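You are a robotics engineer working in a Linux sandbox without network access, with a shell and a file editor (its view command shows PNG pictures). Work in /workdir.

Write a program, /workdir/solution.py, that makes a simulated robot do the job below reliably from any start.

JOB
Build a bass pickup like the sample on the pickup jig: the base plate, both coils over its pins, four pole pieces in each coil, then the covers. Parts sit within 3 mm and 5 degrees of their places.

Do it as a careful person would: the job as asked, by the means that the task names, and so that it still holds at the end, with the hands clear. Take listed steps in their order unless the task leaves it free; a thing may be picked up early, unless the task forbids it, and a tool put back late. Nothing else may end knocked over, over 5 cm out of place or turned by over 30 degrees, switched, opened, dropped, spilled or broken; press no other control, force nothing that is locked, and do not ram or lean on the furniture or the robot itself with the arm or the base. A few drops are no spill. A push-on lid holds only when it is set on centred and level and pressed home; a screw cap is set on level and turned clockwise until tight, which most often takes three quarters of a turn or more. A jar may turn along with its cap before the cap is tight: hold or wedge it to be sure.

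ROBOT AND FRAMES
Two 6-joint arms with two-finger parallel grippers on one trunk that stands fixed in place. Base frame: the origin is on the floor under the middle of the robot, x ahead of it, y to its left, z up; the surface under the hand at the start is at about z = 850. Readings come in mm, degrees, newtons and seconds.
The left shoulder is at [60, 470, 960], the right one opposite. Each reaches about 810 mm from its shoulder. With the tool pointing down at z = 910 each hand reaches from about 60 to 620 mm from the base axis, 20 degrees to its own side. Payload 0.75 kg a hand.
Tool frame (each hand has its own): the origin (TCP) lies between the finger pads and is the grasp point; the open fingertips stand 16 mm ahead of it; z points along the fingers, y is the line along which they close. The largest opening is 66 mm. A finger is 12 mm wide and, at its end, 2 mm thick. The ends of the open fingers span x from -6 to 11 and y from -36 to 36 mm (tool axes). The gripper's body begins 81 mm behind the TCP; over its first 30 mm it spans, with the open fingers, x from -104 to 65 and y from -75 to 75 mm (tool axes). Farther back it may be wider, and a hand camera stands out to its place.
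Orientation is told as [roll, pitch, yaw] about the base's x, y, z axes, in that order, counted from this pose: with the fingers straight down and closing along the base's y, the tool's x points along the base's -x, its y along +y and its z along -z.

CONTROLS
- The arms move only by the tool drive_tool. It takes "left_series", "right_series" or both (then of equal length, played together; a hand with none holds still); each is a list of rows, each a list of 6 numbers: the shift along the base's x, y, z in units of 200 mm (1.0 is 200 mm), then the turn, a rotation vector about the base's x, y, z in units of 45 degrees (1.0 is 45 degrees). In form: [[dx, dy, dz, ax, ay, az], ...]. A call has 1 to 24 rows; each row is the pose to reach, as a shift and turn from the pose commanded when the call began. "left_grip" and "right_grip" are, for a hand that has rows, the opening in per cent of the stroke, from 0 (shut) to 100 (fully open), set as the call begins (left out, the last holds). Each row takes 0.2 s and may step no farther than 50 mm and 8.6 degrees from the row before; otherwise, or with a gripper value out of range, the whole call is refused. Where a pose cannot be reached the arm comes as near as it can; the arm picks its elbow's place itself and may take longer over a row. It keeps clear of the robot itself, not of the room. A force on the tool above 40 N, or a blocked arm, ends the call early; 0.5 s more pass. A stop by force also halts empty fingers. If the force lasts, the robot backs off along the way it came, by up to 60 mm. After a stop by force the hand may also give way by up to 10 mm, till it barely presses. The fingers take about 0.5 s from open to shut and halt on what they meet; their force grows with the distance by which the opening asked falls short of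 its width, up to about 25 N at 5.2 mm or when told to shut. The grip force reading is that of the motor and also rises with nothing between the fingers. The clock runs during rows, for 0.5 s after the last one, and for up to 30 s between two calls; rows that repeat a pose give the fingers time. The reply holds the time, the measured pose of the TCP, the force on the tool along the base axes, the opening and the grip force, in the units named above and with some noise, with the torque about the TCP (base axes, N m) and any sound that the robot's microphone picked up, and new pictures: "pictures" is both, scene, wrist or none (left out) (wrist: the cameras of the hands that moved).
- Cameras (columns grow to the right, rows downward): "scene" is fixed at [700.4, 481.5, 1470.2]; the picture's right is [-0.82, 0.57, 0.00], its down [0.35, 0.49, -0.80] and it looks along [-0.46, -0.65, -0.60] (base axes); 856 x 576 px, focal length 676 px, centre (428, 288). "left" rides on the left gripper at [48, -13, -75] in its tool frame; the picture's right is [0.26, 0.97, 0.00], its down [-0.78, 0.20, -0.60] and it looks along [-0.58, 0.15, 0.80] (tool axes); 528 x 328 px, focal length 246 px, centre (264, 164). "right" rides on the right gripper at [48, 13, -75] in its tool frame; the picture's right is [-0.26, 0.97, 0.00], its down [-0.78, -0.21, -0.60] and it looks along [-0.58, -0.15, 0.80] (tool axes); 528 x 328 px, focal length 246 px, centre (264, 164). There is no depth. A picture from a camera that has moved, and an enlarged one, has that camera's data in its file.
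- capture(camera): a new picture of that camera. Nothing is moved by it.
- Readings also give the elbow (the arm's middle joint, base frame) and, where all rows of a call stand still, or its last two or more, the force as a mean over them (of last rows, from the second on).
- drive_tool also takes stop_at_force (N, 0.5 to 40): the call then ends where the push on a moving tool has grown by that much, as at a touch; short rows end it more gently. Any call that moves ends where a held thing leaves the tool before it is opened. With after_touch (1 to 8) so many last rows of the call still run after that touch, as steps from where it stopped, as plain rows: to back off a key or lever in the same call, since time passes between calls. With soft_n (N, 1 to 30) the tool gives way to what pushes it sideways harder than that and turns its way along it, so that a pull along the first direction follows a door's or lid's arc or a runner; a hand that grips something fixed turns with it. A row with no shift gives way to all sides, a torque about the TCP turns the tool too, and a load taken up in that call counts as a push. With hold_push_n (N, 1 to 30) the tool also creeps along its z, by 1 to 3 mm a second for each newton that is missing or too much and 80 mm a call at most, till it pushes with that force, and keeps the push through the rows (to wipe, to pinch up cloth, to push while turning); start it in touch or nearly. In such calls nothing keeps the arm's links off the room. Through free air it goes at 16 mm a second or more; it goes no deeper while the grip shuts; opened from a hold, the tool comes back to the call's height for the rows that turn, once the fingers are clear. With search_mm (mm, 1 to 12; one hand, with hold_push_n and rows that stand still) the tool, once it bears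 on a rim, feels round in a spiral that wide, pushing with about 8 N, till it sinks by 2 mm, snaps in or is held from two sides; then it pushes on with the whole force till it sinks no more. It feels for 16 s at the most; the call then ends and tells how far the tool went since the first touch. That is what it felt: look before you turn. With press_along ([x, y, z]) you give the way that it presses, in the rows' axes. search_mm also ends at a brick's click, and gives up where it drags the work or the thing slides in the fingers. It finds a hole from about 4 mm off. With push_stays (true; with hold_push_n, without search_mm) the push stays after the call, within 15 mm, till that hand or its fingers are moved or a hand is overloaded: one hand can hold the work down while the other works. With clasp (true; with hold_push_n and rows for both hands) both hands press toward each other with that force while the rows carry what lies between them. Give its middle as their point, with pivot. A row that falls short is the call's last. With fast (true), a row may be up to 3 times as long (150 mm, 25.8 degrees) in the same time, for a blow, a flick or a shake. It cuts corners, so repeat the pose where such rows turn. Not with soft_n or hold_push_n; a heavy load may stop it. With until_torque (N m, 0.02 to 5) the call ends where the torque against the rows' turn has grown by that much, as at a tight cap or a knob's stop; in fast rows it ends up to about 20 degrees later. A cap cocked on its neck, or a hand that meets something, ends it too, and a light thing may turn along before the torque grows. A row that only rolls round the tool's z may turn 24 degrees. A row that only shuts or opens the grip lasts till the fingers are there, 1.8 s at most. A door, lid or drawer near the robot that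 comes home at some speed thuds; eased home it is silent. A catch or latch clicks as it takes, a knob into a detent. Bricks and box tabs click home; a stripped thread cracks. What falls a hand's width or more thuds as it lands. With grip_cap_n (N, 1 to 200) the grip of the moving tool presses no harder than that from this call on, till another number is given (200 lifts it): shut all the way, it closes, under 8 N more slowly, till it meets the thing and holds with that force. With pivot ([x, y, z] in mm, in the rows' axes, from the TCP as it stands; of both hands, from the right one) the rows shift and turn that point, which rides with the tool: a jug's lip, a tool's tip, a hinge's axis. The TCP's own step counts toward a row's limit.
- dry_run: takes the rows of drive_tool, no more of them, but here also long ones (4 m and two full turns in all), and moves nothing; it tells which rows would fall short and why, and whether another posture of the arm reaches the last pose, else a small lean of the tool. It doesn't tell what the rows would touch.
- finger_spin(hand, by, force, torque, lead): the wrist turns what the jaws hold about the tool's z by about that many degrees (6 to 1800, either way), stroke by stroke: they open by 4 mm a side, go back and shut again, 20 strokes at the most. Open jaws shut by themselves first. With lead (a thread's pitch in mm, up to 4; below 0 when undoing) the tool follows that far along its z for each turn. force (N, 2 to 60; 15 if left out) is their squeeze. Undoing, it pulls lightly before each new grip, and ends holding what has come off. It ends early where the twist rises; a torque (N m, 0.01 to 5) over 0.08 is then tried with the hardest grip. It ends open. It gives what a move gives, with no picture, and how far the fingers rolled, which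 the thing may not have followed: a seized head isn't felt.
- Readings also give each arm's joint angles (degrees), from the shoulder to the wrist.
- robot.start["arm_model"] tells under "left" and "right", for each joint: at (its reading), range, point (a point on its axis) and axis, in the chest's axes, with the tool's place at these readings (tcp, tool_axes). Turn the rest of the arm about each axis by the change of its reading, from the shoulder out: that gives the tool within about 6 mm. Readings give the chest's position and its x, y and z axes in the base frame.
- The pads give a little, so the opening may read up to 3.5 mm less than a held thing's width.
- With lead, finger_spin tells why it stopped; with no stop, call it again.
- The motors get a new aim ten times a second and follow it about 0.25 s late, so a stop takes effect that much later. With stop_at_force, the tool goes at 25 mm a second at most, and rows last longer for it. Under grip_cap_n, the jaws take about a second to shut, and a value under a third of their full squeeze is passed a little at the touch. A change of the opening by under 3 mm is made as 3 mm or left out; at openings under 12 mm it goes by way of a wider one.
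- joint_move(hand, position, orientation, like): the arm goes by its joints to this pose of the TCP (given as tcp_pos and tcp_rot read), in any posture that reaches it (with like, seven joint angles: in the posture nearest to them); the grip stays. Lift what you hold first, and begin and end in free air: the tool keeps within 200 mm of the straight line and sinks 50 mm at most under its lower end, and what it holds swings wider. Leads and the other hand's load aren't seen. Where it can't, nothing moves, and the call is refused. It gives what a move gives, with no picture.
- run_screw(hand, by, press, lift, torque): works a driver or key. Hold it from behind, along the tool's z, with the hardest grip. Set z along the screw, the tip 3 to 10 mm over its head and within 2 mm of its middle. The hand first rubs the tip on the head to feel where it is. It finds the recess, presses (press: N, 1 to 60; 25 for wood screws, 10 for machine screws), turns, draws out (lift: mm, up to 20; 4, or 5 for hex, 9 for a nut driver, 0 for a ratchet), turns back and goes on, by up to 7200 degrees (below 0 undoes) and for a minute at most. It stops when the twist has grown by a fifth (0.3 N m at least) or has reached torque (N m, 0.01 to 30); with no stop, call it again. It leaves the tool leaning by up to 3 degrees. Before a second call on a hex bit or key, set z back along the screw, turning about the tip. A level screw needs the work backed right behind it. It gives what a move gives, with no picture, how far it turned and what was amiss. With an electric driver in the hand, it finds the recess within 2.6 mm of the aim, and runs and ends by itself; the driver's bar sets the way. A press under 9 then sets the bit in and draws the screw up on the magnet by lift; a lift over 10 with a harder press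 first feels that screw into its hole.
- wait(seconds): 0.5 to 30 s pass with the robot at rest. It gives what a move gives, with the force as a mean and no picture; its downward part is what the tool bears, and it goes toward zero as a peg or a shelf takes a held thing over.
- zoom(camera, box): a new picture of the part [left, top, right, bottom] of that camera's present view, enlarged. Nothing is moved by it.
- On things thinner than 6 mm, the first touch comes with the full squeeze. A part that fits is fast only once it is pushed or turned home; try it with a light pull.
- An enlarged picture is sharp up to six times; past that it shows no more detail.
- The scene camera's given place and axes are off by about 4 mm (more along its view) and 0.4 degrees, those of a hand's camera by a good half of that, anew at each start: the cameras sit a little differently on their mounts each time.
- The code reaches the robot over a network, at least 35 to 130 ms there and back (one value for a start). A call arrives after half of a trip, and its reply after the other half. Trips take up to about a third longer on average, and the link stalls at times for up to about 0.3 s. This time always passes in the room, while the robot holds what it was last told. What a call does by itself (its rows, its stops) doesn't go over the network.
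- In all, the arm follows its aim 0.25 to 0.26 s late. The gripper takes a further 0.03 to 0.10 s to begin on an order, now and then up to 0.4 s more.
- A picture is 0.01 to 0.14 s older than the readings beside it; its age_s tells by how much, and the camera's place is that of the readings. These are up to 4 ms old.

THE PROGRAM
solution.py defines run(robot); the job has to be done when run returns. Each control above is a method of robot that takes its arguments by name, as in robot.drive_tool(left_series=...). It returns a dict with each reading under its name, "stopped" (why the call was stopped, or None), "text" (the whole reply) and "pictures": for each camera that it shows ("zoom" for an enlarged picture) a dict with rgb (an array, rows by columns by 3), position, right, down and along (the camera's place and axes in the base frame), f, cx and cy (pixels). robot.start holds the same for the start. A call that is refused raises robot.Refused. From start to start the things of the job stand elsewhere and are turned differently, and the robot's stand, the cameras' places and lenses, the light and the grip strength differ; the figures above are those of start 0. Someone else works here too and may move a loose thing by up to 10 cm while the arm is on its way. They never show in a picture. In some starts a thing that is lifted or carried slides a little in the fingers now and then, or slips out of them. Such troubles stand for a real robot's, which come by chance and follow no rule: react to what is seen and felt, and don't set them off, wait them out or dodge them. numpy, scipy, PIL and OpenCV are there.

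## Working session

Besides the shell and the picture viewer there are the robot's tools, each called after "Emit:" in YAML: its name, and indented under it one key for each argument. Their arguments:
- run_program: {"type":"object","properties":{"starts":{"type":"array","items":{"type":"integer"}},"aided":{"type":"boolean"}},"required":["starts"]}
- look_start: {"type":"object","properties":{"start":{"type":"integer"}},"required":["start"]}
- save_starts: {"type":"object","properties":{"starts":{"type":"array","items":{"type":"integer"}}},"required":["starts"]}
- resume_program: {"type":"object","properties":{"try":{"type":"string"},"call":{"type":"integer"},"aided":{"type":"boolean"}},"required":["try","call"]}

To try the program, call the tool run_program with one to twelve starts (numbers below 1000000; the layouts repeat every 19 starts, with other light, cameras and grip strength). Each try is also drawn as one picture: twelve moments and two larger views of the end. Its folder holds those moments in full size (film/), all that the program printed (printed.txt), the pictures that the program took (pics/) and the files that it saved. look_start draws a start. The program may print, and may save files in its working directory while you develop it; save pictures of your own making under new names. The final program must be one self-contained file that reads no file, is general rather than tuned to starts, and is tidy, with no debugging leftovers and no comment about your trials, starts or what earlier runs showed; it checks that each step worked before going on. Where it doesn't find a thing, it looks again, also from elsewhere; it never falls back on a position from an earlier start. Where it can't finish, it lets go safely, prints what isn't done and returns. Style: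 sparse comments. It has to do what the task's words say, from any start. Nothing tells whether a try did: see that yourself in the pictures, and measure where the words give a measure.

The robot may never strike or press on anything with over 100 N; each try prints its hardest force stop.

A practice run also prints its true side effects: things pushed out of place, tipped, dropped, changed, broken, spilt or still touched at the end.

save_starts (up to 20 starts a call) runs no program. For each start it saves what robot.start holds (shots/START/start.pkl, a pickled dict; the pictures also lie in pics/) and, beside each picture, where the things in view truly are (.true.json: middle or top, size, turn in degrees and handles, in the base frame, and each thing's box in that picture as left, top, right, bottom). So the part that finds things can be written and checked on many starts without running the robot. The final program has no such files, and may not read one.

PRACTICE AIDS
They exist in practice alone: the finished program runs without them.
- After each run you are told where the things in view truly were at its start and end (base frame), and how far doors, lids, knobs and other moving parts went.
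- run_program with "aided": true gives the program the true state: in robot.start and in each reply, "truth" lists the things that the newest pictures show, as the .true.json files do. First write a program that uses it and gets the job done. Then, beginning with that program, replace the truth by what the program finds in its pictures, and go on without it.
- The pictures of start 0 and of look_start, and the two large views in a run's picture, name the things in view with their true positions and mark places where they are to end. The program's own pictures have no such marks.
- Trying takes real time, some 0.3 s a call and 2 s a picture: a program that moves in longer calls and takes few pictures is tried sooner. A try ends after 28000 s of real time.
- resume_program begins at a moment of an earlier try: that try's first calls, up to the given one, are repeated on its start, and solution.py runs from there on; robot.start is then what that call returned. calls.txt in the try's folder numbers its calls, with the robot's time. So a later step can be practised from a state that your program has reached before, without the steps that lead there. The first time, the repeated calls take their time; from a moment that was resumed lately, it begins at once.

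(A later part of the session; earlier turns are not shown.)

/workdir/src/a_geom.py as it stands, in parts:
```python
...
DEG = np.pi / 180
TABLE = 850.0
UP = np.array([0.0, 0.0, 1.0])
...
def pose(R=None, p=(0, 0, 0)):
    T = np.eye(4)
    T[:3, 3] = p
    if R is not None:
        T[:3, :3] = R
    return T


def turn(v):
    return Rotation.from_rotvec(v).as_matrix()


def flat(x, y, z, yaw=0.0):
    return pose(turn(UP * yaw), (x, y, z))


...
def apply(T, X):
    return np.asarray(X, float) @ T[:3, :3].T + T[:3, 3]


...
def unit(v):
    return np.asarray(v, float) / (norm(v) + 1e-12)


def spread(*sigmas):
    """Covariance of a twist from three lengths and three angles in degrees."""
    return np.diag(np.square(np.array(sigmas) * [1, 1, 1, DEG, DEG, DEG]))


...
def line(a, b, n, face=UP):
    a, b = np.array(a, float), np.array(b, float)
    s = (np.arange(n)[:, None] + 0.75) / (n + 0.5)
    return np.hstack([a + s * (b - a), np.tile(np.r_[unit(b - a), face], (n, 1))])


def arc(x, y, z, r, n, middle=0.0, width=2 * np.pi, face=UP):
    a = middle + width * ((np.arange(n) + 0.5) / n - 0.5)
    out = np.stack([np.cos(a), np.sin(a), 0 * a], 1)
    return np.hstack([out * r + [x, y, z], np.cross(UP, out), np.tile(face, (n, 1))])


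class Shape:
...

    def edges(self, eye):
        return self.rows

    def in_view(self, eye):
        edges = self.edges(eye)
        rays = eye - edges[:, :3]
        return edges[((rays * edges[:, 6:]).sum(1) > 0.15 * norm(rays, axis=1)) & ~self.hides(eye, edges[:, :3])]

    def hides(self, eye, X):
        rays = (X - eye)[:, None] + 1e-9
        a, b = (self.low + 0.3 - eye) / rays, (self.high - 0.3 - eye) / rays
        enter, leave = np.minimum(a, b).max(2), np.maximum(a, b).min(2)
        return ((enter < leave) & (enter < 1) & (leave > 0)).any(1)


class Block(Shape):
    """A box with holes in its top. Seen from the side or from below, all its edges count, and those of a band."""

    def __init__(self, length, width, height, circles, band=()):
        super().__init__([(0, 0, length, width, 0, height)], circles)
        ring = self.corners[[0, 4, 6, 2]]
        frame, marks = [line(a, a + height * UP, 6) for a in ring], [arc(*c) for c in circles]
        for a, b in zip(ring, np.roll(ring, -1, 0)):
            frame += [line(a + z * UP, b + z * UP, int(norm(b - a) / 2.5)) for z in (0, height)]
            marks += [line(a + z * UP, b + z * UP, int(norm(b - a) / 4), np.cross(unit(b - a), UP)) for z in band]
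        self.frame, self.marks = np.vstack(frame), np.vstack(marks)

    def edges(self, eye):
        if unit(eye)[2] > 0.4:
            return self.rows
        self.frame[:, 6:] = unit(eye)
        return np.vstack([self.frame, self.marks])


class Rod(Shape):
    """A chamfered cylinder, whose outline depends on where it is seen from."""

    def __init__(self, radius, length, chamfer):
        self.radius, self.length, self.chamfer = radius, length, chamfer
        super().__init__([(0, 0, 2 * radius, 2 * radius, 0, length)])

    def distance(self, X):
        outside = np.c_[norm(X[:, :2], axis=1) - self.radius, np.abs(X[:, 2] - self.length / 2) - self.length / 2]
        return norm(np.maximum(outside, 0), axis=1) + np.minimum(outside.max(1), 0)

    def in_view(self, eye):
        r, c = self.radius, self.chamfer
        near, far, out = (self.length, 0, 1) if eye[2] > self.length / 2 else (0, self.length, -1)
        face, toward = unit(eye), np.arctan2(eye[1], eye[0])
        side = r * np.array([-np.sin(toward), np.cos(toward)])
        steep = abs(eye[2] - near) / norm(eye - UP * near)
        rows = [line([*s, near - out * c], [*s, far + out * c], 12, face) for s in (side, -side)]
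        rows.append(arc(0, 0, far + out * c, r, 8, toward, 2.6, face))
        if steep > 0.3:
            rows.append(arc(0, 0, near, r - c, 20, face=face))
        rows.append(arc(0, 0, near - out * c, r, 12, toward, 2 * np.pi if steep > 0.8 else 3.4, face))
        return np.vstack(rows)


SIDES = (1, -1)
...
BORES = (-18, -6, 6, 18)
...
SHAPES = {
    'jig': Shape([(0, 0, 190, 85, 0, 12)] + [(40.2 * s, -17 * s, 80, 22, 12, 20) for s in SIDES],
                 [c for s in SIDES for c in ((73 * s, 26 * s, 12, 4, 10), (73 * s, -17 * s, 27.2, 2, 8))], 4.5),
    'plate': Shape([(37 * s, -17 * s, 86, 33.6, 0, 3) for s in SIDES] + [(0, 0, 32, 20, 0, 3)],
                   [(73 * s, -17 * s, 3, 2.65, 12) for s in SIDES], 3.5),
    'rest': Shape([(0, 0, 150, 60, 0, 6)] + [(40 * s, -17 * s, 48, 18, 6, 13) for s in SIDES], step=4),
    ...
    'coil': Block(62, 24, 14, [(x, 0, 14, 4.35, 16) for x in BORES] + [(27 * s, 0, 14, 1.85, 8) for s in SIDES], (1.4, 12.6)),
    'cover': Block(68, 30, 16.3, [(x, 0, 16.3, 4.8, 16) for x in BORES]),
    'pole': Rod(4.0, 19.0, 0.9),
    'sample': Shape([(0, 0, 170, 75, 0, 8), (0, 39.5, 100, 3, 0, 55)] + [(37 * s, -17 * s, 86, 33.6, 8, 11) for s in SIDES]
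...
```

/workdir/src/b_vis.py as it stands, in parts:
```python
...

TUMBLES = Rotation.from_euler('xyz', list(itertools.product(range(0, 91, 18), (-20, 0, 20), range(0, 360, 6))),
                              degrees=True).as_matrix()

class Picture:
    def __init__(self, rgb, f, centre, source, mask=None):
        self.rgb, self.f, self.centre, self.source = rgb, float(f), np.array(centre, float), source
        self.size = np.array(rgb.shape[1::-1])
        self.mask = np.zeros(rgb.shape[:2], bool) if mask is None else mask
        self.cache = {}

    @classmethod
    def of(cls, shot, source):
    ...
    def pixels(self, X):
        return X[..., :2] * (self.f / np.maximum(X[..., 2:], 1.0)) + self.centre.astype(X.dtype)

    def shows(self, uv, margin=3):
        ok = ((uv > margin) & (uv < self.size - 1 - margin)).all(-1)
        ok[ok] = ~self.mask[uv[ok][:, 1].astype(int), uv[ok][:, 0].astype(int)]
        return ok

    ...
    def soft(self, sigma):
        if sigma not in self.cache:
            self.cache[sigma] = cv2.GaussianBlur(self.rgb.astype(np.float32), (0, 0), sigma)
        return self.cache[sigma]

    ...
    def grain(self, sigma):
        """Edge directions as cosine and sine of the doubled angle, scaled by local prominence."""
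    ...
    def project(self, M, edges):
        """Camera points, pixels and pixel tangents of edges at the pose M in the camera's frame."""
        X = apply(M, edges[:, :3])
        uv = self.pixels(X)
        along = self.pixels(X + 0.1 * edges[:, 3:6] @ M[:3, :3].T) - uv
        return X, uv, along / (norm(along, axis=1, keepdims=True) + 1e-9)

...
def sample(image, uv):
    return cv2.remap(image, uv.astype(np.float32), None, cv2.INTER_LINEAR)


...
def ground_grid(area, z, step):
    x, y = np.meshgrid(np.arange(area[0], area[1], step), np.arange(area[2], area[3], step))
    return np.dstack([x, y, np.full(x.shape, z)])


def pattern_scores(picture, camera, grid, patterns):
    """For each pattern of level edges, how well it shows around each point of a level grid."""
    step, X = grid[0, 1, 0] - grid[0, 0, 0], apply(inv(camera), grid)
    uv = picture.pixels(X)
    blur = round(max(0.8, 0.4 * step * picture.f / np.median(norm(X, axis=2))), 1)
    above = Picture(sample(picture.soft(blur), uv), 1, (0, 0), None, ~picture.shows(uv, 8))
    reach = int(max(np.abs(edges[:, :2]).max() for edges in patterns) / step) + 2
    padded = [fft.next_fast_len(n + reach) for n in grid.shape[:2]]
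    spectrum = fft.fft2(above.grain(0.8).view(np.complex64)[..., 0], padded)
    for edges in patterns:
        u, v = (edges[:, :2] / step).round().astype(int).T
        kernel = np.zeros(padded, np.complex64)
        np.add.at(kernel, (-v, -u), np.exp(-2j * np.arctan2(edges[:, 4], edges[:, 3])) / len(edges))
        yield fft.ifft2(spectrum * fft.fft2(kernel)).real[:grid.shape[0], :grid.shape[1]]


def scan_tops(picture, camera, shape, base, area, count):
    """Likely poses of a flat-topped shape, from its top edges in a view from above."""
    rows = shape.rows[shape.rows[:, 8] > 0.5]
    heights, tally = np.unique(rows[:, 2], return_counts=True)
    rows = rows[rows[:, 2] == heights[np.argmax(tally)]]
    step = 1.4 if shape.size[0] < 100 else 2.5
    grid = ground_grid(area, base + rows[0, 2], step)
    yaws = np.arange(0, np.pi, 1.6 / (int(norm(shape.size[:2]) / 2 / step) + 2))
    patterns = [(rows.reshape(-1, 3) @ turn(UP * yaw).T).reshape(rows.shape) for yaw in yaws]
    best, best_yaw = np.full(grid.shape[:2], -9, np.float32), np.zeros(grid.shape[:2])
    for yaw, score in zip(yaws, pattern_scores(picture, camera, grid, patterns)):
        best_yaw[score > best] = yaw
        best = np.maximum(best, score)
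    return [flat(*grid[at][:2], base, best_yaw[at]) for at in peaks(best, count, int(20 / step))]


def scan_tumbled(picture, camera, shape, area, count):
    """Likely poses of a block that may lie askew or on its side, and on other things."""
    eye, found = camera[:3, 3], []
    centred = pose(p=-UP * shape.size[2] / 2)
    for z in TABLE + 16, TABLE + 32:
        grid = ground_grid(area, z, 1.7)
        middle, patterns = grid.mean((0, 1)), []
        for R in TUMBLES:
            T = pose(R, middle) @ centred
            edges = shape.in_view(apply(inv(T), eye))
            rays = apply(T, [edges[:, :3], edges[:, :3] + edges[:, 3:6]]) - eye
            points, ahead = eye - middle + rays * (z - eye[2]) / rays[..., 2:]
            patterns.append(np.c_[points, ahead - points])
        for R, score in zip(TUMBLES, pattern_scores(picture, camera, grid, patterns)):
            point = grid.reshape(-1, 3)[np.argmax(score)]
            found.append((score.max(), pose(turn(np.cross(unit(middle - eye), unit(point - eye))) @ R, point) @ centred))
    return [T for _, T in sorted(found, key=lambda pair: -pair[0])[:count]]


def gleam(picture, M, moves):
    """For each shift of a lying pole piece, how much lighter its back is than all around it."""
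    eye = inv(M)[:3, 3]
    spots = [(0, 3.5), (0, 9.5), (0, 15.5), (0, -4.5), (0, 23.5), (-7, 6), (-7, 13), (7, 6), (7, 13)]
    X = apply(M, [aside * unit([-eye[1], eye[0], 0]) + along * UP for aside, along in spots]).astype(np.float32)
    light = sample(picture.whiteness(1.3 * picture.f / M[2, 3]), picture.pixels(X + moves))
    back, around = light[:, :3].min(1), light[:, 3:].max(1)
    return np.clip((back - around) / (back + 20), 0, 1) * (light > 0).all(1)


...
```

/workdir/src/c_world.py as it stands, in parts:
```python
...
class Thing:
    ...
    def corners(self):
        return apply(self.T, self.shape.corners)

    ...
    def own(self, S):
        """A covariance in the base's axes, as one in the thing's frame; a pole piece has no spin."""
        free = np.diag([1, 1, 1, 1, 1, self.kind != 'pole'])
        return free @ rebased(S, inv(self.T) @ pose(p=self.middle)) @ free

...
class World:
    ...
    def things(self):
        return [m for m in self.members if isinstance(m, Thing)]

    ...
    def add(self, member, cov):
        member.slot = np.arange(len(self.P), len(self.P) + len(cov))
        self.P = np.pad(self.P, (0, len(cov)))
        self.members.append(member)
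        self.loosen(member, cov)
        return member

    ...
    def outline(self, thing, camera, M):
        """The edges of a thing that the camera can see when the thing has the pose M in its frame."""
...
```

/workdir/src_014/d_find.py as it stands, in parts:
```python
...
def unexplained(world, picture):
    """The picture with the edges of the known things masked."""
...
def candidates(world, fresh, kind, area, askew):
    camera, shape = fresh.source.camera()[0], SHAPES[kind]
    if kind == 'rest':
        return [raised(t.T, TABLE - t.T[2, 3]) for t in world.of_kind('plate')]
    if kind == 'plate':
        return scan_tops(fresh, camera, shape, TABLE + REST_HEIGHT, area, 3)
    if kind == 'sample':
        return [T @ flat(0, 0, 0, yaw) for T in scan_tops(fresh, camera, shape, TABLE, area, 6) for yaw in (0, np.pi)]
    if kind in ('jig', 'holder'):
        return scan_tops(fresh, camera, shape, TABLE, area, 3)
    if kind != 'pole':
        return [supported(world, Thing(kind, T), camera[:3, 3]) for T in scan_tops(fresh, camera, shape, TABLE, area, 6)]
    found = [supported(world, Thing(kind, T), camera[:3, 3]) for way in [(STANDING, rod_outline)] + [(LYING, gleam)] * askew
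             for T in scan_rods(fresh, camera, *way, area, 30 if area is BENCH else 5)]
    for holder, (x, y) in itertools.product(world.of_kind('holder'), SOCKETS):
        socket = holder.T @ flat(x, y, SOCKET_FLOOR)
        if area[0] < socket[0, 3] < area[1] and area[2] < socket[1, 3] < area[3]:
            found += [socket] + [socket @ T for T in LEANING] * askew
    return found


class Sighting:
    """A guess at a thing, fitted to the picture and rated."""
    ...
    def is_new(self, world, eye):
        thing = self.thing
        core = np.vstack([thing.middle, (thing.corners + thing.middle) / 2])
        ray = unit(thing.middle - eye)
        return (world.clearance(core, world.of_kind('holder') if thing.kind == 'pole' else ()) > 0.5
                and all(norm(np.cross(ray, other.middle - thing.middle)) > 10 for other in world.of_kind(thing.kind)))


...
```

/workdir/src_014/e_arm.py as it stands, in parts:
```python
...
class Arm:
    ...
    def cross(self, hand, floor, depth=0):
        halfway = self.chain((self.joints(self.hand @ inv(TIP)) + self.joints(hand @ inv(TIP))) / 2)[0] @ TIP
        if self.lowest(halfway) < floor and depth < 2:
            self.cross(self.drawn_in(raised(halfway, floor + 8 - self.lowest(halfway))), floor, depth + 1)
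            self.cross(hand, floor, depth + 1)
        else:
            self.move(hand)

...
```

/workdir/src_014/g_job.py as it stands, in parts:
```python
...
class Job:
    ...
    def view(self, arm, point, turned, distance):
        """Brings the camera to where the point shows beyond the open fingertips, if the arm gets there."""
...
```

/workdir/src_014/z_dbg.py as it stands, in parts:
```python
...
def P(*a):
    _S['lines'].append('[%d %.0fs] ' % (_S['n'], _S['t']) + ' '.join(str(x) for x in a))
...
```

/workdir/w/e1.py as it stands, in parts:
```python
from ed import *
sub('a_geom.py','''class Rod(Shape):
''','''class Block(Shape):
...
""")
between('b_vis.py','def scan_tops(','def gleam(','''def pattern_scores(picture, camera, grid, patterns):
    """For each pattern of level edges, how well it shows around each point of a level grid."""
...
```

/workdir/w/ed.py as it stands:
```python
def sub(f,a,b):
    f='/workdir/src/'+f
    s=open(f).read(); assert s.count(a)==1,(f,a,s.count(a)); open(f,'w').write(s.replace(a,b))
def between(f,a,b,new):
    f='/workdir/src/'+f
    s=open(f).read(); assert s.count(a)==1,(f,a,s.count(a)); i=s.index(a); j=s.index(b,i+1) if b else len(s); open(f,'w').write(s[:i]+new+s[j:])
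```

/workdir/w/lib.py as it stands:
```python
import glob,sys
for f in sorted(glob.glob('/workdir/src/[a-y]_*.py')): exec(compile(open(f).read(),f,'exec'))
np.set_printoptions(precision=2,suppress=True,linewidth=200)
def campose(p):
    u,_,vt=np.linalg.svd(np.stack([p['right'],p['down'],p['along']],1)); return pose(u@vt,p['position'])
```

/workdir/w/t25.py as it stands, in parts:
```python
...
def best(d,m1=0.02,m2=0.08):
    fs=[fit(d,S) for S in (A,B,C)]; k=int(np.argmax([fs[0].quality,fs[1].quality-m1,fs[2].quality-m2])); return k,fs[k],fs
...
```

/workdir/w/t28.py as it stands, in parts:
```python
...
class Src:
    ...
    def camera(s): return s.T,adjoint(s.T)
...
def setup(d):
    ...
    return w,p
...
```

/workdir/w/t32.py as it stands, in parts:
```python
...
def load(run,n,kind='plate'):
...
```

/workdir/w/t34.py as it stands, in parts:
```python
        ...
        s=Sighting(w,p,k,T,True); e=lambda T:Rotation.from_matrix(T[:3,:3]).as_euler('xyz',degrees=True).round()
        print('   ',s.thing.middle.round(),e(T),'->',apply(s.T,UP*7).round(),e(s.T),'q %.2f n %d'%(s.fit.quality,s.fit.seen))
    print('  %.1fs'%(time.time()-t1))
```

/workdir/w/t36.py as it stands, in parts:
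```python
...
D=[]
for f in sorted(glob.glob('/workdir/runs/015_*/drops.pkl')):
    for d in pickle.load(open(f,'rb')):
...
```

View /workdir/w/m.png

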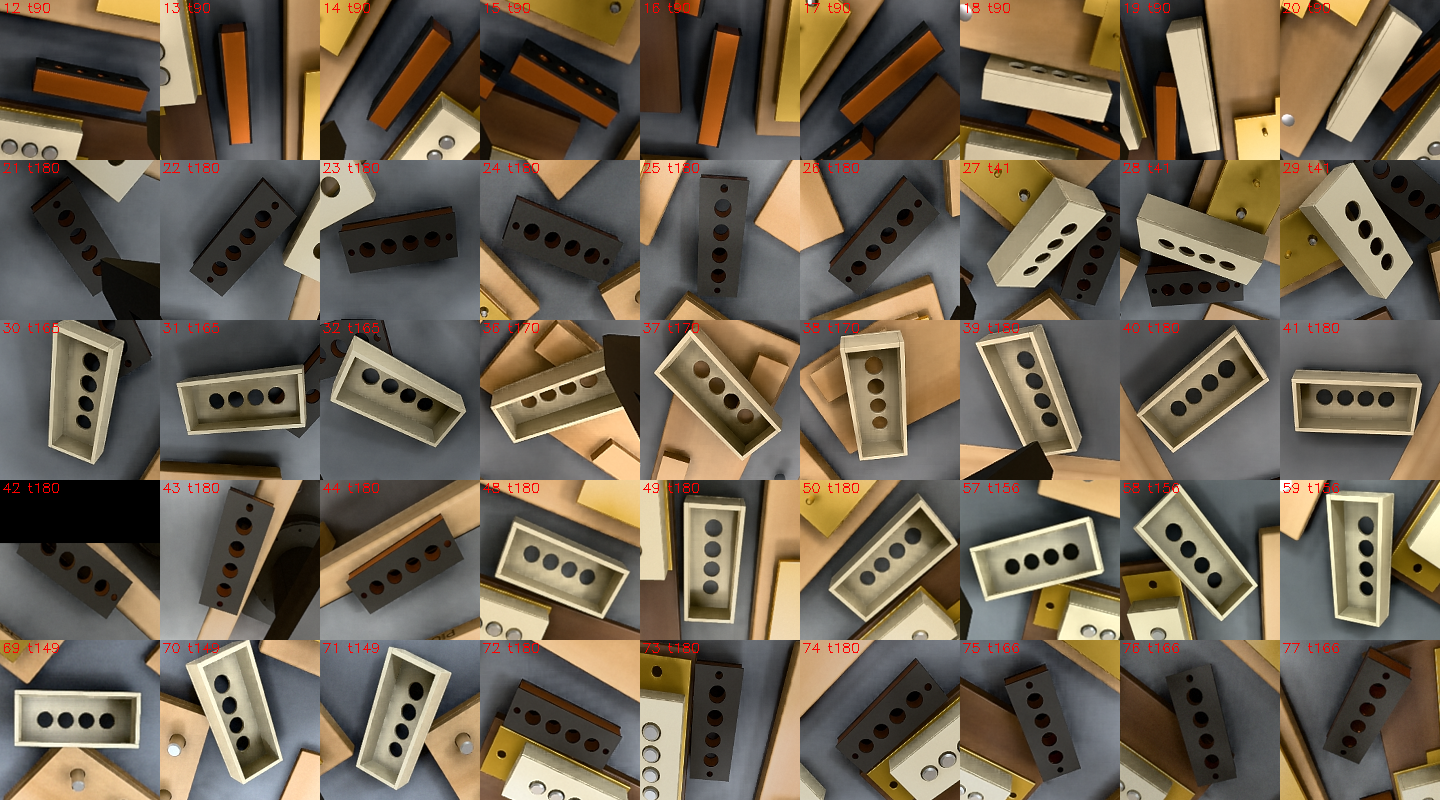

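```bash
cd /workdir/w; cat > e2.py <<'EOF'
from ed import *
between('a_geom.py','class Block(Shape):','class Rod(Shape):','''class Block(Shape):
    """A box with holes through it, which may be seen from any side. It has a band round it or is hollow below."""

    def __init__(self, length, width, height, circles, band=(), wall=0.0):
        super().__init__([(0, 0, length, width, 0, height)], circles)
        ring = self.corners[[0, 4, 6, 2]]
        frame, marks = [line(a, a + height * UP, 6) for a in ring], [arc(*c) for c in circles]
        marks += [arc(x, y, height - wall if wall else 0, r, n, face=-UP) for x, y, _, r, n in circles]
        for a, b in zip(ring, np.roll(ring, -1, 0)):
            n = int(norm(b - a) / 2.5)
            frame += [line(a + z * UP, b + z * UP, n) for z in (0, height)]
            marks += [line(a + z * UP, b + z * UP, n, np.cross(unit(b - a), UP)) for z in band]
            marks += [line(a - wall * np.sign(a), b - wall * np.sign(b), n, -UP)] * bool(wall)
        self.frame, self.marks, self.shell = np.vstack(frame), np.vstack(marks), self
        if wall:
            self.shell = Shape([(0, 0, length, width, height - wall, height)]
                               + [((length - wall) / 2 * s, 0, wall, width, 0, height) for s in SIDES]
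                               + [(0, (width - wall) / 2 * s, length, wall, 0, height) for s in SIDES])

    def in_view(self, eye):
        if unit(eye)[2] > 0.4:
            return super().in_view(eye)
        self.frame[:, 6:] = unit(eye)
        return self.shell.visible(np.vstack([self.frame, self.marks]), eye)


''')
between('a_geom.py','''    def edges(self, eye):
        return self.rows
''','''    def hides(self''','''    def in_view(self, eye):
        return self.visible(self.rows, eye)

    def visible(self, edges, eye):
        rays = eye - edges[:, :3]
        edges = edges[(rays * edges[:, 6:]).sum(1) > 0.15 * norm(rays, axis=1)]
        return edges[~self.hides(eye, edges[:, :3])]

''')
sub('a_geom.py',"for x in BORES]),\n    'pole'","for x in BORES], wall=2.2),\n    'pole'")
EOF
python3 e2.py; cat > t37.py <<'EOF'
# reference poses from the truth
from t28 import *
D=pickle.load(open('drops.pkl','rb')); T_=[]
for i,d in enumerate(D):
    t=d['true']; w,p=setup(d); k=d['kind']; th=Thing(k,np.eye(4)); h=SHAPES[k].size[2]; best=None
    tilt=t['tilt']
    for az in ([0] if tilt in (0,180) else [0,180] if tilt==90 else range(0,360,20)):
        z=turn(UP*(t['yaw']+az)*DEG)@turn([tilt*DEG,0,0])@UP
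        x=turn(UP*t['yaw']*DEG)[:,0]; 
        x=np.array([1,0,0.])@turn(UP*t['yaw']*DEG).T
        if abs(z[2])>0.05: x=unit(x-UP*(x@z)/z[2])
        R=np.stack([x,np.cross(z,x),z],1); th.T=pose(R,t['centre'])@pose(p=-UP*h/2)
        fit=w.fit(p,th,inv(d['T'])@th.T,th.own(spread(2,2,2,3,3,2)))
        if best is None or fit.quality>best.quality: best=fit
    d['ref']=d['T']@best.M; d['q']=best.quality; th.T=d['ref']
    if i%3==0: print(); print(i,k,'t',tilt,end=': ')
    print('q %.2f n %d'%(best.quality,best.seen),(th.middle-t['centre']).round(),end='   ')
    if tilt>=10:
        X=apply(inv(d['T']),t['centre']); uv=p.pixels(X); s=45*p.f/X[2]
        M=np.array([[s/120,0,uv[0]-s],[0,s/120,uv[1]-s]]); c=cv2.warpAffine(d['rgb'][:,:,::-1],M,(240,240),flags=cv2.WARP_INVERSE_MAP|cv2.INTER_CUBIC)
        for u in (p.project(best.M,w.outline(th,d['T'],best.M))[1]-M[:,2])/M[0,0]: cv2.circle(c,tuple(int(v) for v in u*16),12,(0,255,0),-1,cv2.LINE_AA,4)
        cv2.putText(c,'%d %.2f'%(i,best.quality),(2,12),0,0.45,(0,0,255),1)
        if i in (12,13,15,17,18,19,20,27,28,30,36,39,41,49,58,69,70,75): T_.append(c)
pickle.dump(D,open('drops.pkl','wb'))
cv2.imwrite('m.png',np.vstack([np.hstack(T_[i:i+6]) for i in range(0,len(T_),6)]))
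EOF
export OMP_NUM_THREADS=1 OPENBLAS_NUM_THREADS=1; python3 t37.py
```

```text
0 coil t 4: q 0.67 n 158 [-1.  2. -1.]   q 0.66 n 162 [-1.  2. -1.]   q 0.65 n 146 [-1.  2. -0.]   
3 cover t 0: q 0.67 n 155 [-2.  1. -0.]   q 0.72 n 148 [-1.  1. -0.]   q 0.64 n 142 [-2.  2. -0.]   
6 coil t 0: q 0.62 n 158 [-1. -0. -1.]   q 0.53 n 146 [-1. -1. -1.]   q 0.56 n 150 [-1. -1. -1.]   
9 coil t 0: q 0.63 n 134 [-1. -1. -0.]   q 0.64 n 134 [-1. -1. -1.]   q 0.66 n 122 [-1. -1. -1.]   
12 coil t 90: q 0.34 n 245 [ 2.  5. -1.]   q 0.52 n 157 [ 2.  4. -2.]   q 0.50 n 165 [ 2.  4. -2.]   
15 coil t 90: q 0.43 n 245 [ 2.  5. -3.]   q 0.52 n 178 [ 2.  5. -2.]   q 0.40 n 241 [ 2.  5. -1.]   
18 cover t 90: q 0.57 n 137 [2. 4. 1.]   q 0.58 n 122 [2. 4. 3.]   q 0.63 n 101 [3. 5. 2.]   
21 coil t 180: q 0.66 n 98 [-0.  0.  0.]   q 0.66 n 153 [-0.  0.  1.]   q 0.65 n 162 [-0. -0.  0.]   
24 coil t 180: q 0.59 n 197 [0. 0. 1.]   q 0.65 n 172 [-0. -0.  1.]   q 0.66 n 245 [-0.  1.  0.]   
27 cover t 41: q 0.69 n 160 [-1.  1. -0.]   q 0.72 n 155 [-1.  1. -0.]   q 0.71 n 160 [-1.  1. -0.]   
30 cover t 165: q 0.67 n 272 [-2.  1.  0.]   q 0.68 n 277 [-2.  0. -0.]   q 0.66 n 277 [-1.  1. -0.]   
33 coil t 4: q 0.61 n 157 [-1. -3. -0.]   q 0.63 n 150 [-1. -3.  0.]   q 0.59 n 150 [-1. -3.  0.]   
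36 cover t 170: q 0.62 n 197 [-0. -2.  1.]   q 0.68 n 251 [-0. -2.  1.]   q 0.66 n 246 [-0. -2.  1.]   
39 cover t 180: q 0.68 n 260 [-2. -3. -1.]   q 0.68 n 277 [-2. -3. -1.]   q 0.70 n 260 [-2. -3. -1.]   
42 coil t 180: q 0.64 n 136 [ 4. -1.  1.]   q 0.66 n 173 [ 4. -0. -1.]   q 0.66 n 245 [ 4. -0. -1.]   
45 cover t 0: q 0.66 n 155 [3. 2. 2.]   q 0.68 n 142 [2. 2. 2.]   q 0.67 n 142 [3. 2. 2.]   
48 cover t 180: q 0.66 n 277 [ 5.  2. -0.]   q 0.67 n 246 [5. 2. 0.]   q 0.65 n 277 [ 4.  3. -0.]   
51 coil t 0: q 0.59 n 158 [ 0. -0. -1.]   q 0.51 n 146 [ 1. -0. -1.]   q 0.61 n 146 [ 1. -1. -1.]   
54 coil t 0: q 0.68 n 126 [ 1. -1. -0.]   q 0.71 n 128 [ 1. -2. -1.]   q 0.62 n 120 [ 1. -1. -0.]   
57 cover t 156: q 0.65 n 247 [ 0. -1. -1.]   q 0.66 n 277 [ 1. -1. -0.]   q 0.66 n 277 [ 1. -1. -1.]   
60 coil t 0: q 0.62 n 158 [ 4.  1. -0.]   q 0.61 n 146 [ 3.  1. -1.]   q 0.61 n 158 [ 4.  2. -0.]   
63 coil t 6: q 0.65 n 153 [ 1.  0. -0.]   q 0.66 n 146 [ 1.  0. -1.]   q 0.65 n 151 [1. 1. 0.]   
66 coil t 0: q 0.57 n 150 [ 1. -2. -0.]   q 0.61 n 158 [ 1. -2. -0.]   q 0.61 n 158 [ 0. -2.  1.]   
69 cover t 149: q 0.63 n 261 [ 1. -2.  0.]   q 0.66 n 277 [ 2. -1. -0.]   q 0.64 n 277 [ 1. -1. -0.]   
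72 coil t 180: q 0.61 n 242 [ 2.  3. -0.]   q 0.66 n 207 [4. 3. 0.]   q 0.60 n 245 [ 3.  4. -0.]   
75 coil t 166: q 0.66 n 192 [ 2.  4. -1.]   q 0.61 n 196 [ 3.  4. -0.]   q 0.59 n 205 [ 3.  4. -1.]   
```

View /workdir/w/m.png

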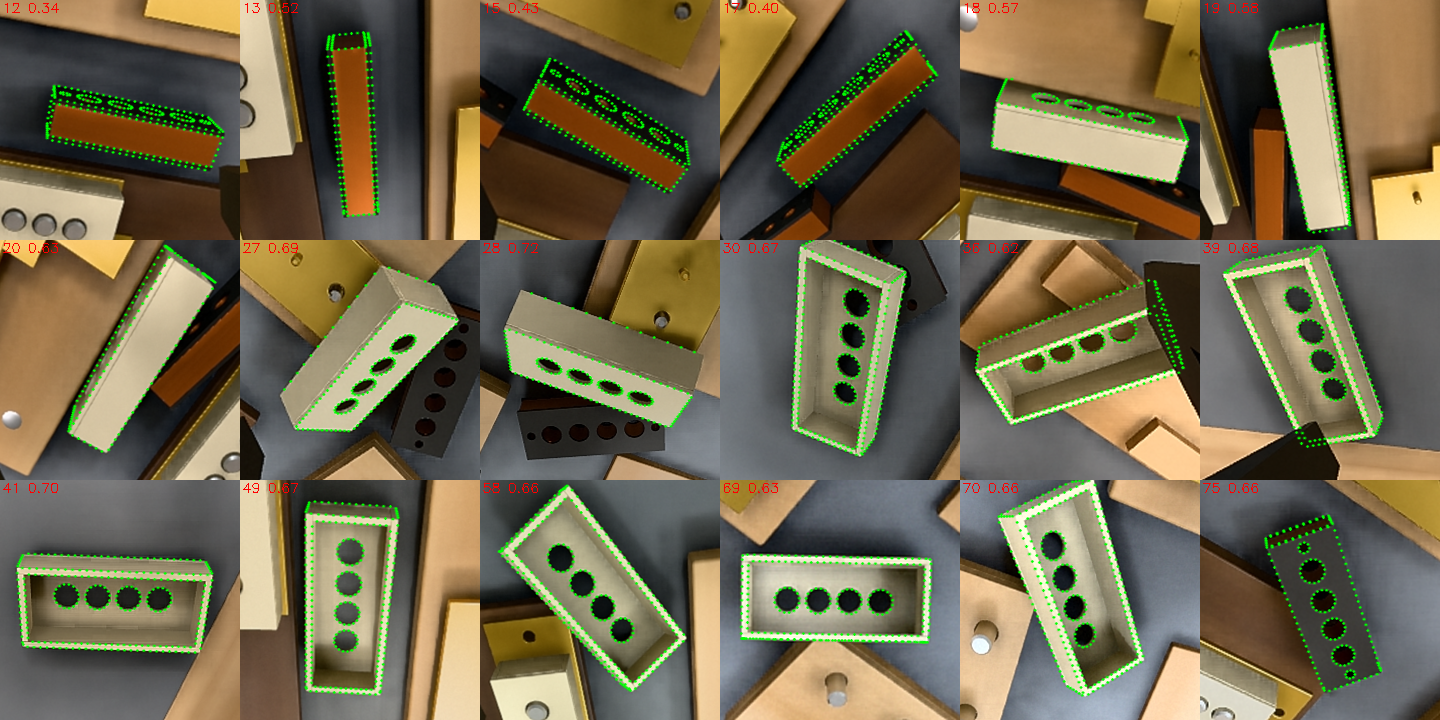

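```bash
cd /workdir/w; cat > t38.py <<'EOF'
from t28 import *
D=pickle.load(open('drops.pkl','rb'))
def stances(kind):
    return Rotation.from_euler('xyz', list(itertools.product(range(0, 181 if kind=='cover' else 91, 18), (-40,-20, 0, 20,40), range(0, 360, 6))),degrees=True).as_matrix()
def err(kind,A,B):
    c=SHAPES[kind].corners; a,b=apply(A,c),apply(B,c)
    if kind=='cover' and A[:3,2]@B[:3,2]<0: return 99
    return norm(a[:,None]-b[None],axis=2).min(1).mean()
def scan(picture,camera,kind,area,step=1.7):
    shape=SHAPES[kind]; eye=camera[:3,3]; centred=pose(p=-UP*shape.size[2]/2); out=[]; S=stances(kind)
    for z in TABLE+12,TABLE+28:
        grid=ground_grid(area,z,step); middle=grid.mean((0,1)); pats=[]; meta=[]
        for R in S:
            T=pose(R,middle)@centred; edges=shape.in_view(apply(inv(T),eye))
            rays=apply(T,[edges[:,:3],edges[:,:3]+edges[:,3:6]])-eye
            points,ahead=eye-middle+rays*(z-eye[2])/rays[...,2:]
            E=np.c_[points,ahead-points]; long=np.abs(edges[:,3])>0.999
            _,keep=np.unique((points[:,:2]/2.5).round()@[1,1000],return_index=True); m=np.zeros(len(E),bool); m[keep]=True
            pats+=[E[m&long],E[m&~long]]; meta.append(((m&long).sum(),(m&~long).sum()))
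        sc=pattern_scores(picture,camera,grid,pats)
        for R,(n1,n2) in zip(S,meta):
            a,b=next(sc),next(sc); mean=(a*n1+b*n2)/(n1+n2); geo=np.sqrt(np.maximum(a,0)*np.maximum(b,0)); row=[]
            for score in (mean,mean*np.sqrt(n1+n2),(a*n1*0.5+b*n2)/np.sqrt(n1*.25+n2),geo,geo*np.sqrt(n1+n2),geo*(n1+n2)**.25):
                k=np.argmax(score); row.append((score.flat[k],grid.reshape(-1,3)[k]))
            out.append((R,middle,row))
    res=[]
    for v in range(6):
        top=sorted(out,key=lambda o:-o[2][v][0])[:40]
        res.append([pose(turn(np.cross(unit(m-eye),unit(r[v][1]-eye)))@R,r[v][1])@centred for R,m,r in top])
    return res
for i,d in enumerate(D):
    if d['true']['tilt']<10 and i%9: continue
    if d['true']['tilt']==180 and i%3: continue
    if i%2!=int(sys.argv[1]): continue
    w,p=setup(d); t0=time.time(); fresh=unexplained(w,p); k=d['kind']; eye=d['T'][:3,3]
    res=scan(fresh,d['T'],k,d['area']); o=[]
    mid=lambda T:apply(T,UP*SHAPES[k].size[2]/2)
    for C in res:
        E=[err(k,pose(p=(eye-mid(T))*((mid(d['ref'])-mid(T))[2]/(eye-mid(T))[2]))@T,d['ref']) for T in C]
        o.append(next((j for j,e in enumerate(E) if e<6.5),99))
    print(i,k,d['true']['tilt'],o,'%.0fs'%(time.time()-t0),flush=True)
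EOF
export OMP_NUM_THREADS=1 OPENBLAS_NUM_THREADS=1; (python3 t38.py 0 > o0.txt & python3 t38.py 1 > o1.txt; wait); cat o0.txt o1.txt | sort -n
```

```text
0 coil 4 [99, 99, 21, 26, 17, 16] 10s
9 coil 0 [99, 99, 4, 13, 30, 11] 9s
12 coil 90 [1, 0, 0, 2, 0, 0] 8s
13 coil 90 [1, 4, 3, 1, 2, 1] 6s
14 coil 90 [0, 0, 0, 0, 0, 0] 6s
15 coil 90 [2, 3, 1, 1, 1, 1] 8s
16 coil 90 [4, 5, 4, 2, 2, 2] 6s
17 coil 90 [0, 0, 0, 0, 0, 0] 6s
18 cover 90 [1, 5, 4, 1, 10, 1] 16s
19 cover 90 [0, 0, 0, 0, 0, 0] 13s
20 cover 90 [9, 3, 3, 7, 2, 5] 13s
21 coil 180 [99, 99, 99, 99, 99, 99] 7s
24 coil 180 [4, 0, 0, 3, 1, 3] 7s
27 cover 41 [9, 7, 4, 1, 4, 2] 17s
28 cover 41 [99, 99, 99, 99, 38, 36] 12s
29 cover 41 [0, 0, 0, 0, 0, 0] 11s
30 cover 165 [5, 1, 1, 1, 1, 1] 16s
31 cover 165 [5, 1, 6, 5, 2, 1] 12s
32 cover 165 [0, 0, 0, 0, 0, 0] 13s
36 cover 170 [99, 2, 1, 99, 2, 3] 19s
37 cover 170 [2, 2, 4, 8, 4, 3] 14s
38 cover 170 [20, 5, 9, 23, 5, 9] 12s
39 cover 180 [30, 0, 0, 9, 0, 0] 16s
42 coil 180 [30, 16, 5, 6, 3, 4] 7s
45 cover 0 [0, 1, 0, 1, 2, 0] 16s
48 cover 180 [10, 0, 0, 2, 0, 0] 16s
54 coil 0 [2, 4, 0, 0, 1, 0] 7s
57 cover 156 [22, 2, 2, 21, 1, 5] 16s
58 cover 156 [1, 0, 0, 1, 0, 0] 12s
59 cover 156 [0, 0, 0, 0, 0, 0] 11s
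63 coil 6 [99, 99, 19, 20, 24, 20] 9s
69 cover 149 [20, 0, 0, 19, 0, 4] 17s
70 cover 149 [0, 0, 0, 0, 0, 0] 11s
71 cover 149 [0, 0, 0, 0, 0, 0] 10s
72 coil 180 [99, 99, 99, 99, 99, 99] 7s
75 coil 166 [99, 99, 99, 99, 99, 99] 6s
76 coil 166 [99, 99, 99, 99, 99, 99] 5s
77 coil 166 [99, 99, 99, 99, 99, 99] 4s
```

```bash
cd /workdir/w; cat > t39.py <<'EOF'
from t28 import *
D=pickle.load(open('drops.pkl','rb'))
def stances(kind):
    return Rotation.from_euler('xyz', list(itertools.product(range(0, 181 if kind=='cover' else 91, 18), (-40,-20, 0, 20,40), range(0, 360, 6))),degrees=True).as_matrix()
def err(kind,A,B):
    c=SHAPES[kind].corners; a,b=apply(A,c),apply(B,c)
    if kind=='cover' and A[:3,2]@B[:3,2]<0: return 99
    return norm(a[:,None]-b[None],axis=2).min(1).mean()
def scan(picture,camera,kind,area,step,lw):
    shape=SHAPES[kind]; eye=camera[:3,3]; centred=pose(p=-UP*shape.size[2]/2); out=[]; S=stances(kind)
    for z in TABLE+10,TABLE+26:
        grid=ground_grid(area,z,step); middle=grid.mean((0,1)); pats=[]; W=[]
        for R in S:
            T=pose(R,middle)@centred; edges=shape.in_view(apply(inv(T),eye))
            rays=apply(T,[edges[:,:3],edges[:,:3]+edges[:,3:6]])-eye
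            points,ahead=eye-middle+rays*(z-eye[2])/rays[...,2:]
            _,keep=np.unique((points[:,:2]/2.5).round()@[1,1000],return_index=True)
            w=np.where(np.abs(edges[keep,3])>0.999,lw,1); E=np.c_[points,ahead-points][keep]
            k=np.r_[np.arange(len(E)),np.flatnonzero(w==1)] if lw==0.5 else np.r_[np.arange(len(E)),np.flatnonzero(w==1),np.flatnonzero(w==1)]
            pats.append(E[k]); W.append(w.sum()/norm(w))
        for R,w,score in zip(S,W,pattern_scores(picture,camera,grid,pats)):
            k=np.argmax(score); out.append((score.flat[k]*w,R,middle,grid.reshape(-1,3)[k]))
    top=sorted(out,key=lambda o:-o[0])[:300]; res=[]; P=[]
    for _,R,m,p in top:
        if sum(norm((p-q)[:2])<15 for q in P)<5: P.append(p); res.append(pose(turn(np.cross(unit(m-eye),unit(p-eye)))@R,p)@centred)
    return res
for j,i in enumerate([0,9,12,15,16,18,20,21,22,24,27,28,36,38,42,63,72,73,75,76,77]):
    d=D[i]
    if j%2!=int(sys.argv[1]): continue
    w,p=setup(d); t0=time.time(); fresh=unexplained(w,p); k=d['kind']; eye=d['T'][:3,3]; o=[]
    lg=Picture((60*np.log(1+fresh.rgb/8.)).astype(np.float32),fresh.f,fresh.centre,fresh.source,fresh.mask)
    mid=lambda T:apply(T,UP*SHAPES[k].size[2]/2)
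    for pic,step,lw in (fresh,1.7,.5),(lg,1.7,.5),(fresh,1.2,.5),(lg,1.2,.5),(lg,1.2,1/3):
        C=scan(pic,d['T'],k,d['area'],step,lw)
        E=[err(k,pose(p=(eye-mid(T))*((mid(d['ref'])-mid(T))[2]/(eye-mid(T))[2]))@T,d['ref']) for T in C]
        o.append(next((j for j,e in enumerate(E) if e<6.5),99))
    print(i,k,d['true']['tilt'],o,'%.0fs'%(time.time()-t0),flush=True)
EOF
export OMP_NUM_THREADS=1 OPENBLAS_NUM_THREADS=1; (python3 t39.py 0 > o0.txt & python3 t39.py 1 > o1.txt; wait); cat o0.txt o1.txt | sort -n
```

```text
0 coil 4 [8, 4, 1, 1, 1] 20s
9 coil 0 [0, 0, 1, 0, 1] 19s
12 coil 90 [0, 0, 0, 0, 0] 19s
15 coil 90 [1, 1, 1, 1, 1] 21s
16 coil 90 [4, 1, 1, 0, 0] 14s
18 cover 90 [3, 3, 99, 99, 99] 47s
20 cover 90 [0, 1, 1, 0, 0] 37s
21 coil 180 [99, 99, 7, 99, 99] 23s
22 coil 180 [0, 0, 0, 0, 0] 16s
24 coil 180 [0, 0, 1, 1, 1] 19s
27 cover 41 [99, 99, 1, 1, 1] 43s
28 cover 41 [99, 99, 0, 0, 0] 32s
36 cover 170 [0, 0, 0, 0, 0] 37s
38 cover 170 [4, 4, 99, 99, 99] 30s
42 coil 180 [3, 2, 2, 1, 1] 15s
63 coil 6 [0, 0, 0, 0, 0] 16s
72 coil 180 [99, 6, 4, 6, 3] 16s
73 coil 180 [0, 0, 0, 0, 0] 13s
75 coil 166 [99, 99, 48, 27, 21] 17s
76 coil 166 [99, 99, 36, 14, 14] 13s
77 coil 166 [99, 99, 12, 6, 13] 12s
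```

```bash
cd /workdir/w; cat > e3.py <<'EOF'
from ed import *
between('b_vis.py','def pattern_scores(','def scan_tops(','''def pattern_scores(picture, camera, grid, patterns):
    """For each pattern of level edges, how well it shows around each point of a level grid."""
    step, X = grid[0, 1, 0] - grid[0, 0, 0], apply(inv(camera), grid)
    uv = picture.pixels(X)
    blur = round(max(0.8, 0.4 * step * picture.f / np.median(norm(X, axis=2))), 1)
    above = Picture(sample(picture.soft(blur), uv), 1, (0, 0), None, ~picture.shows(uv, 8))
    reach = int(max(np.abs(edges[:, :2]).max() for edges, _ in patterns) / step) + 2
    padded = [fft.next_fast_len(n + reach) for n in grid.shape[:2]]
    spectrum = fft.fft2(above.grain(0.8).view(np.complex64)[..., 0], padded)
    for edges, weights in patterns:
        u, v = (edges[:, :2] / step).round().astype(int).T
        kernel = np.zeros(padded, np.complex64)
        np.add.at(kernel, (-v, -u), np.exp(-2j * np.arctan2(edges[:, 4], edges[:, 3])) * weights)
        yield fft.ifft2(spectrum * fft.fft2(kernel)).real[:grid.shape[0], :grid.shape[1]]


''')
sub('b_vis.py',"patterns = [(rows.reshape(-1, 3) @ turn(UP * yaw).T).reshape(rows.shape) for yaw in yaws]","patterns = [((rows.reshape(-1, 3) @ turn(UP * yaw).T).reshape(rows.shape), 1 / len(rows)) for yaw in yaws]")
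between('b_vis.py','def scan_tumbled(','def gleam(','''def scan_tumbled(picture, camera, shape, area, count):
    """Likely poses of a block that may lie any way up, askew and on other things."""
    eye, centred, found = camera[:3, 3], pose(p=-UP * shape.size[2] / 2), []
    for z in TABLE + 10, TABLE + 26:
        grid = ground_grid(area, z, 1.3)
        middle, patterns = grid.mean((0, 1)), []
        for R in shape.tumbles:
            T = pose(R, middle) @ centred
            edges = shape.in_view(apply(inv(T), eye))
            rays = apply(T, [edges[:, :3], edges[:, :3] + edges[:, 3:6]]) - eye
            points, ahead = eye - middle + rays * (z - eye[2]) / rays[..., 2:]
            # Edges that fall together count once, and the long ones, which many things have, by half.
            _, apart = np.unique((points[:, :2] / 2.5).round() @ [1, 1000], return_index=True)
            patterns.append((np.c_[points, ahead - points][apart], unit(2 - (np.abs(edges[apart, 3]) > 0.999))))
        for R, score in zip(shape.tumbles, pattern_scores(picture, camera, grid, patterns)):
            point = grid.reshape(-1, 3)[np.argmax(score)]
            found.append((score.max(), pose(turn(np.cross(unit(middle - eye), unit(point - eye))) @ R, point)))
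    best = []
    for _, T in sorted(found, key=lambda pair: -pair[0])[:20 * count]:
        if sum(norm((T - other)[:2, 3]) < 15 for other in best) < 12:
            best.append(T)
    return [T @ centred for T in best[:count]]


''')
between('b_vis.py','TUMBLES = ','class Picture','')
sub('a_geom.py','''        frame, marks = [line(a, a + height * UP, 6) for a in ring], [arc(*c) for c in circles]
        marks += [arc(x, y, height - wall if wall else 0, r, n, face=-UP) for x, y, _, r, n in circles]
''','''        frame, marks = [line(a, a + height * UP, 6) for a in ring], [arc(*c, face=0.4 * UP) for c in circles]
        marks += [arc(x, y, height - wall if wall else 0, r, n, face=-0.4 * UP) for x, y, _, r, n in circles]
''')
sub('a_geom.py','''line(a + z * UP, b + z * UP, n) for z in (0, height)]''','''line(a + z * UP, b + z * UP, n // 2 if band else n) for z in (0, height)]''')
sub('a_geom.py','''        if wall:
            self.shell''','''        angles = itertools.product(range(0, 181 if wall else 91, 18), range(-40, 41, 20), range(0, 360, 6))
        self.tumbles = Rotation.from_euler('xyz', list(angles), degrees=True).as_matrix()
        if wall:
            self.shell''')
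EOF
python3 e3.py; cat > t40.py <<'EOF'
from t28 import *
D=pickle.load(open('drops.pkl','rb'))
for d in pickle.load(open('box_014_start40.pkl','rb')):
    d['true']=dict(tilt=30); d['ref']=pose(Rotation.from_euler('xyz',[31,1,71],degrees=True).as_matrix(),(344,-182,876))@pose(p=-7*UP); D.append(d)
def err(kind,A,B):
    c=SHAPES[kind].corners; a,b=apply(A,c),apply(B,c)
    if kind=='cover' and A[:3,2]@B[:3,2]<0: return 99
    return norm(a[:,None]-b[None],axis=2).min(1).mean()
if __name__=='__main__':
  out={}
  for i,d in enumerate(D):
    if i%2!=int(sys.argv[1]): continue
    w,p=setup(d); t0=time.time(); fresh=unexplained(w,p); k=d['kind']
    out[i]=scan_tumbled(fresh,d['T'],SHAPES[k],d['area'],48)
  pickle.dump(out,open(f'cand{sys.argv[1]}.pkl','wb'))
EOF
export OMP_NUM_THREADS=1 OPENBLAS_NUM_THREADS=1; time (python3 t40.py 0 & python3 t40.py 1; wait)
```

```text
real	3m9.423s
user	6m11.416s
sys	0m1.158s
```

```bash
cd /workdir/w; cat > e4.py <<'EOF'
from ed import *
sub('d_find.py',"        if kind == 'plate':\n            self.slack, height","        if kind == 'plate' or (propped and kind != 'pole'):\n            self.slack, height")
EOF
python3 e4.py; cat > t41.py <<'EOF'
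from t40 import *
C=pickle.load(open(f'cand{sys.argv[1]}.pkl','rb')); out={}
for i in C:
    d=D[i]; w,p=setup(d); fresh=unexplained(w,p); k=d['kind']; eye=d['T'][:3,3]
    F=[Sighting(w,p,k,T) for T in candidates(w,fresh,k,d['area'],True)]; F.sort(key=lambda s:-s.merit)
    S=[('flat',s) for s in F]+[('prop',Sighting(w,p,k,s.thing.T,True)) for s in F[:4]]+[('tum%d'%j,Sighting(w,p,k,T,True)) for j,T in enumerate(C[i])]
    R=[]
    for n,s in S:
        s.thing.T=s.T; R.append(dict(n=n,T=s.T,q=s.fit.quality,seen=s.fit.seen,new=s.is_new(w,eye),err=err(k,s.T,d['ref'])))
    out[i]=R
pickle.dump(out,open(f'sight{sys.argv[1]}.pkl','wb'))
EOF
export OMP_NUM_THREADS=1 OPENBLAS_NUM_THREADS=1; time (python3 t41.py 0 & python3 t41.py 1; wait); cat > t42.py <<'EOF'
from t40 import *
S={**pickle.load(open('sight0.pkl','rb')),**pickle.load(open('sight1.pkl','rb'))}
for i in sorted(S):
    d=D[i]; R=[r for r in S[i] if r['new'] and r['seen']>=35]; b=lambda L:max(L,key=lambda r:r['q'],default=None)
    f=lambda r:'-' if r is None else '%s %.2f n%d e%.0f t%.0f'%(r['n'],r['q'],r['seen'],r['err'],np.arccos(r['T'][2,2])/DEG)
    t,x,fl=b([r for r in R if r['err']<4]),b([r for r in R if r['err']>=4]),b([r for r in R if r['n']=='flat'])
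    if t is None or t['q']<x['q']+0.12 or (fl and fl['q']>0.42 and fl['err']>2): print(i,d['kind'],d['true']['tilt'],'| true',f(t),'| false',f(x),'|',f(fl))
EOF
python3 t42.py
```

```text
9 coil 0 | true - | false tum39 0.37 n105 e81 t45 | flat 0.25 n158 e24 t0
10 coil 0 | true - | false tum21 0.39 n150 e30 t20 | flat 0.28 n152 e24 t0
11 coil 0 | true - | false tum35 0.42 n146 e12 t1 | flat 0.33 n119 e24 t0
12 coil 90 | true tum3 0.51 n114 e1 t90 | false tum2 0.54 n114 e5 t90 | flat 0.20 n158 e11 t0
13 coil 90 | true tum5 0.56 n114 e1 t88 | false tum1 0.51 n119 e12 t91 | flat 0.14 n149 e38 t0
14 coil 90 | true tum11 0.53 n132 e1 t90 | false tum8 0.52 n114 e5 t90 | flat 0.25 n150 e9 t0
15 coil 90 | true tum7 0.58 n114 e1 t90 | false tum3 0.52 n106 e8 t89 | flat 0.17 n162 e43 t0
16 coil 90 | true tum4 0.56 n114 e1 t91 | false tum10 0.56 n105 e6 t89 | flat 0.14 n124 e39 t0
17 coil 90 | true tum3 0.57 n108 e1 t90 | false tum0 0.51 n104 e6 t74 | flat 0.18 n143 e14 t0
18 cover 90 | true tum6 0.67 n90 e1 t93 | false tum8 0.66 n119 e11 t110 | flat 0.26 n142 e99 t0
19 cover 90 | true tum0 0.58 n136 e0 t90 | false tum13 0.59 n136 e99 t90 | flat 0.21 n128 e99 t0
20 cover 90 | true tum0 0.57 n136 e3 t97 | false tum11 0.62 n130 e4 t103 | flat 0.22 n142 e99 t0
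21 coil 180 | true - | false tum6 0.52 n82 e15 t38 | flat 0.46 n75 e24 t0
22 coil 180 | true - | false tum17 0.41 n111 e53 t77 | flat 0.31 n146 e24 t0
23 coil 180 | true - | false prop 0.36 n122 e40 t8 | flat 0.29 n155 e24 t0
24 coil 180 | true tum0 0.62 n146 e1 t1 | false tum7 0.57 n146 e5 t18 | flat 0.62 n146 e1 t0
26 coil 180 | true tum11 0.69 n158 e0 t0 | false tum9 0.58 n153 e8 t30 | flat 0.69 n158 e0 t0
29 cover 41 | true tum8 0.71 n161 e0 t41 | false prop 0.60 n146 e8 t36 | flat 0.21 n137 e25 t0
39 cover 180 | true tum0 0.68 n260 e0 t180 | false tum3 0.59 n260 e4 t174 | flat 0.34 n151 e99 t0
42 coil 180 | true tum4 0.66 n111 e1 t3 | false tum8 0.56 n123 e5 t18 | flat 0.65 n111 e1 t0
45 cover 0 | true tum3 0.67 n141 e1 t2 | false tum2 0.57 n142 e8 t26 | flat 0.66 n155 e1 t0
49 cover 180 | true tum8 0.67 n246 e0 t179 | false tum7 0.56 n247 e4 t174 | flat 0.41 n148 e99 t0
50 cover 180 | true tum1 0.65 n277 e0 t179 | false prop 0.55 n142 e99 t6 | flat 0.26 n155 e99 t0
54 coil 0 | true prop 0.69 n132 e0 t1 | false tum43 0.62 n162 e51 t2 | flat 0.69 n132 e1 t0
57 cover 156 | true tum4 0.65 n247 e0 t156 | false tum6 0.60 n247 e4 t155 | flat 0.38 n155 e99 t0
58 cover 156 | true tum11 0.66 n270 e0 t156 | false prop 0.52 n148 e99 t12 | flat 0.43 n152 e99 t0
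63 coil 6 | true prop 0.66 n132 e1 t6 | false tum5 0.56 n126 e8 t52 | flat 0.23 n146 e32 t0
69 cover 149 | true tum5 0.63 n232 e0 t149 | false tum8 0.56 n142 e99 t27 | flat 0.53 n154 e99 t0
72 coil 180 | true tum14 0.64 n157 e1 t1 | false tum5 0.62 n149 e8 t46 | flat 0.64 n158 e0 t0
75 coil 166 | true tum26 0.70 n150 e0 t13 | false tum25 0.58 n162 e8 t6 | flat 0.21 n149 e24 t0
78 coil 30 | true tum0 0.48 n158 e1 t32 | false tum36 0.50 n49 e33 t41 | flat 0.18 n158 e10 t0
80 coil 30 | true tum11 0.53 n158 e1 t30 | false tum7 0.50 n125 e4 t25 | flat 0.43 n146 e7 t0
real	6m12.435s
user	11m42.416s
sys	0m28.354s
```

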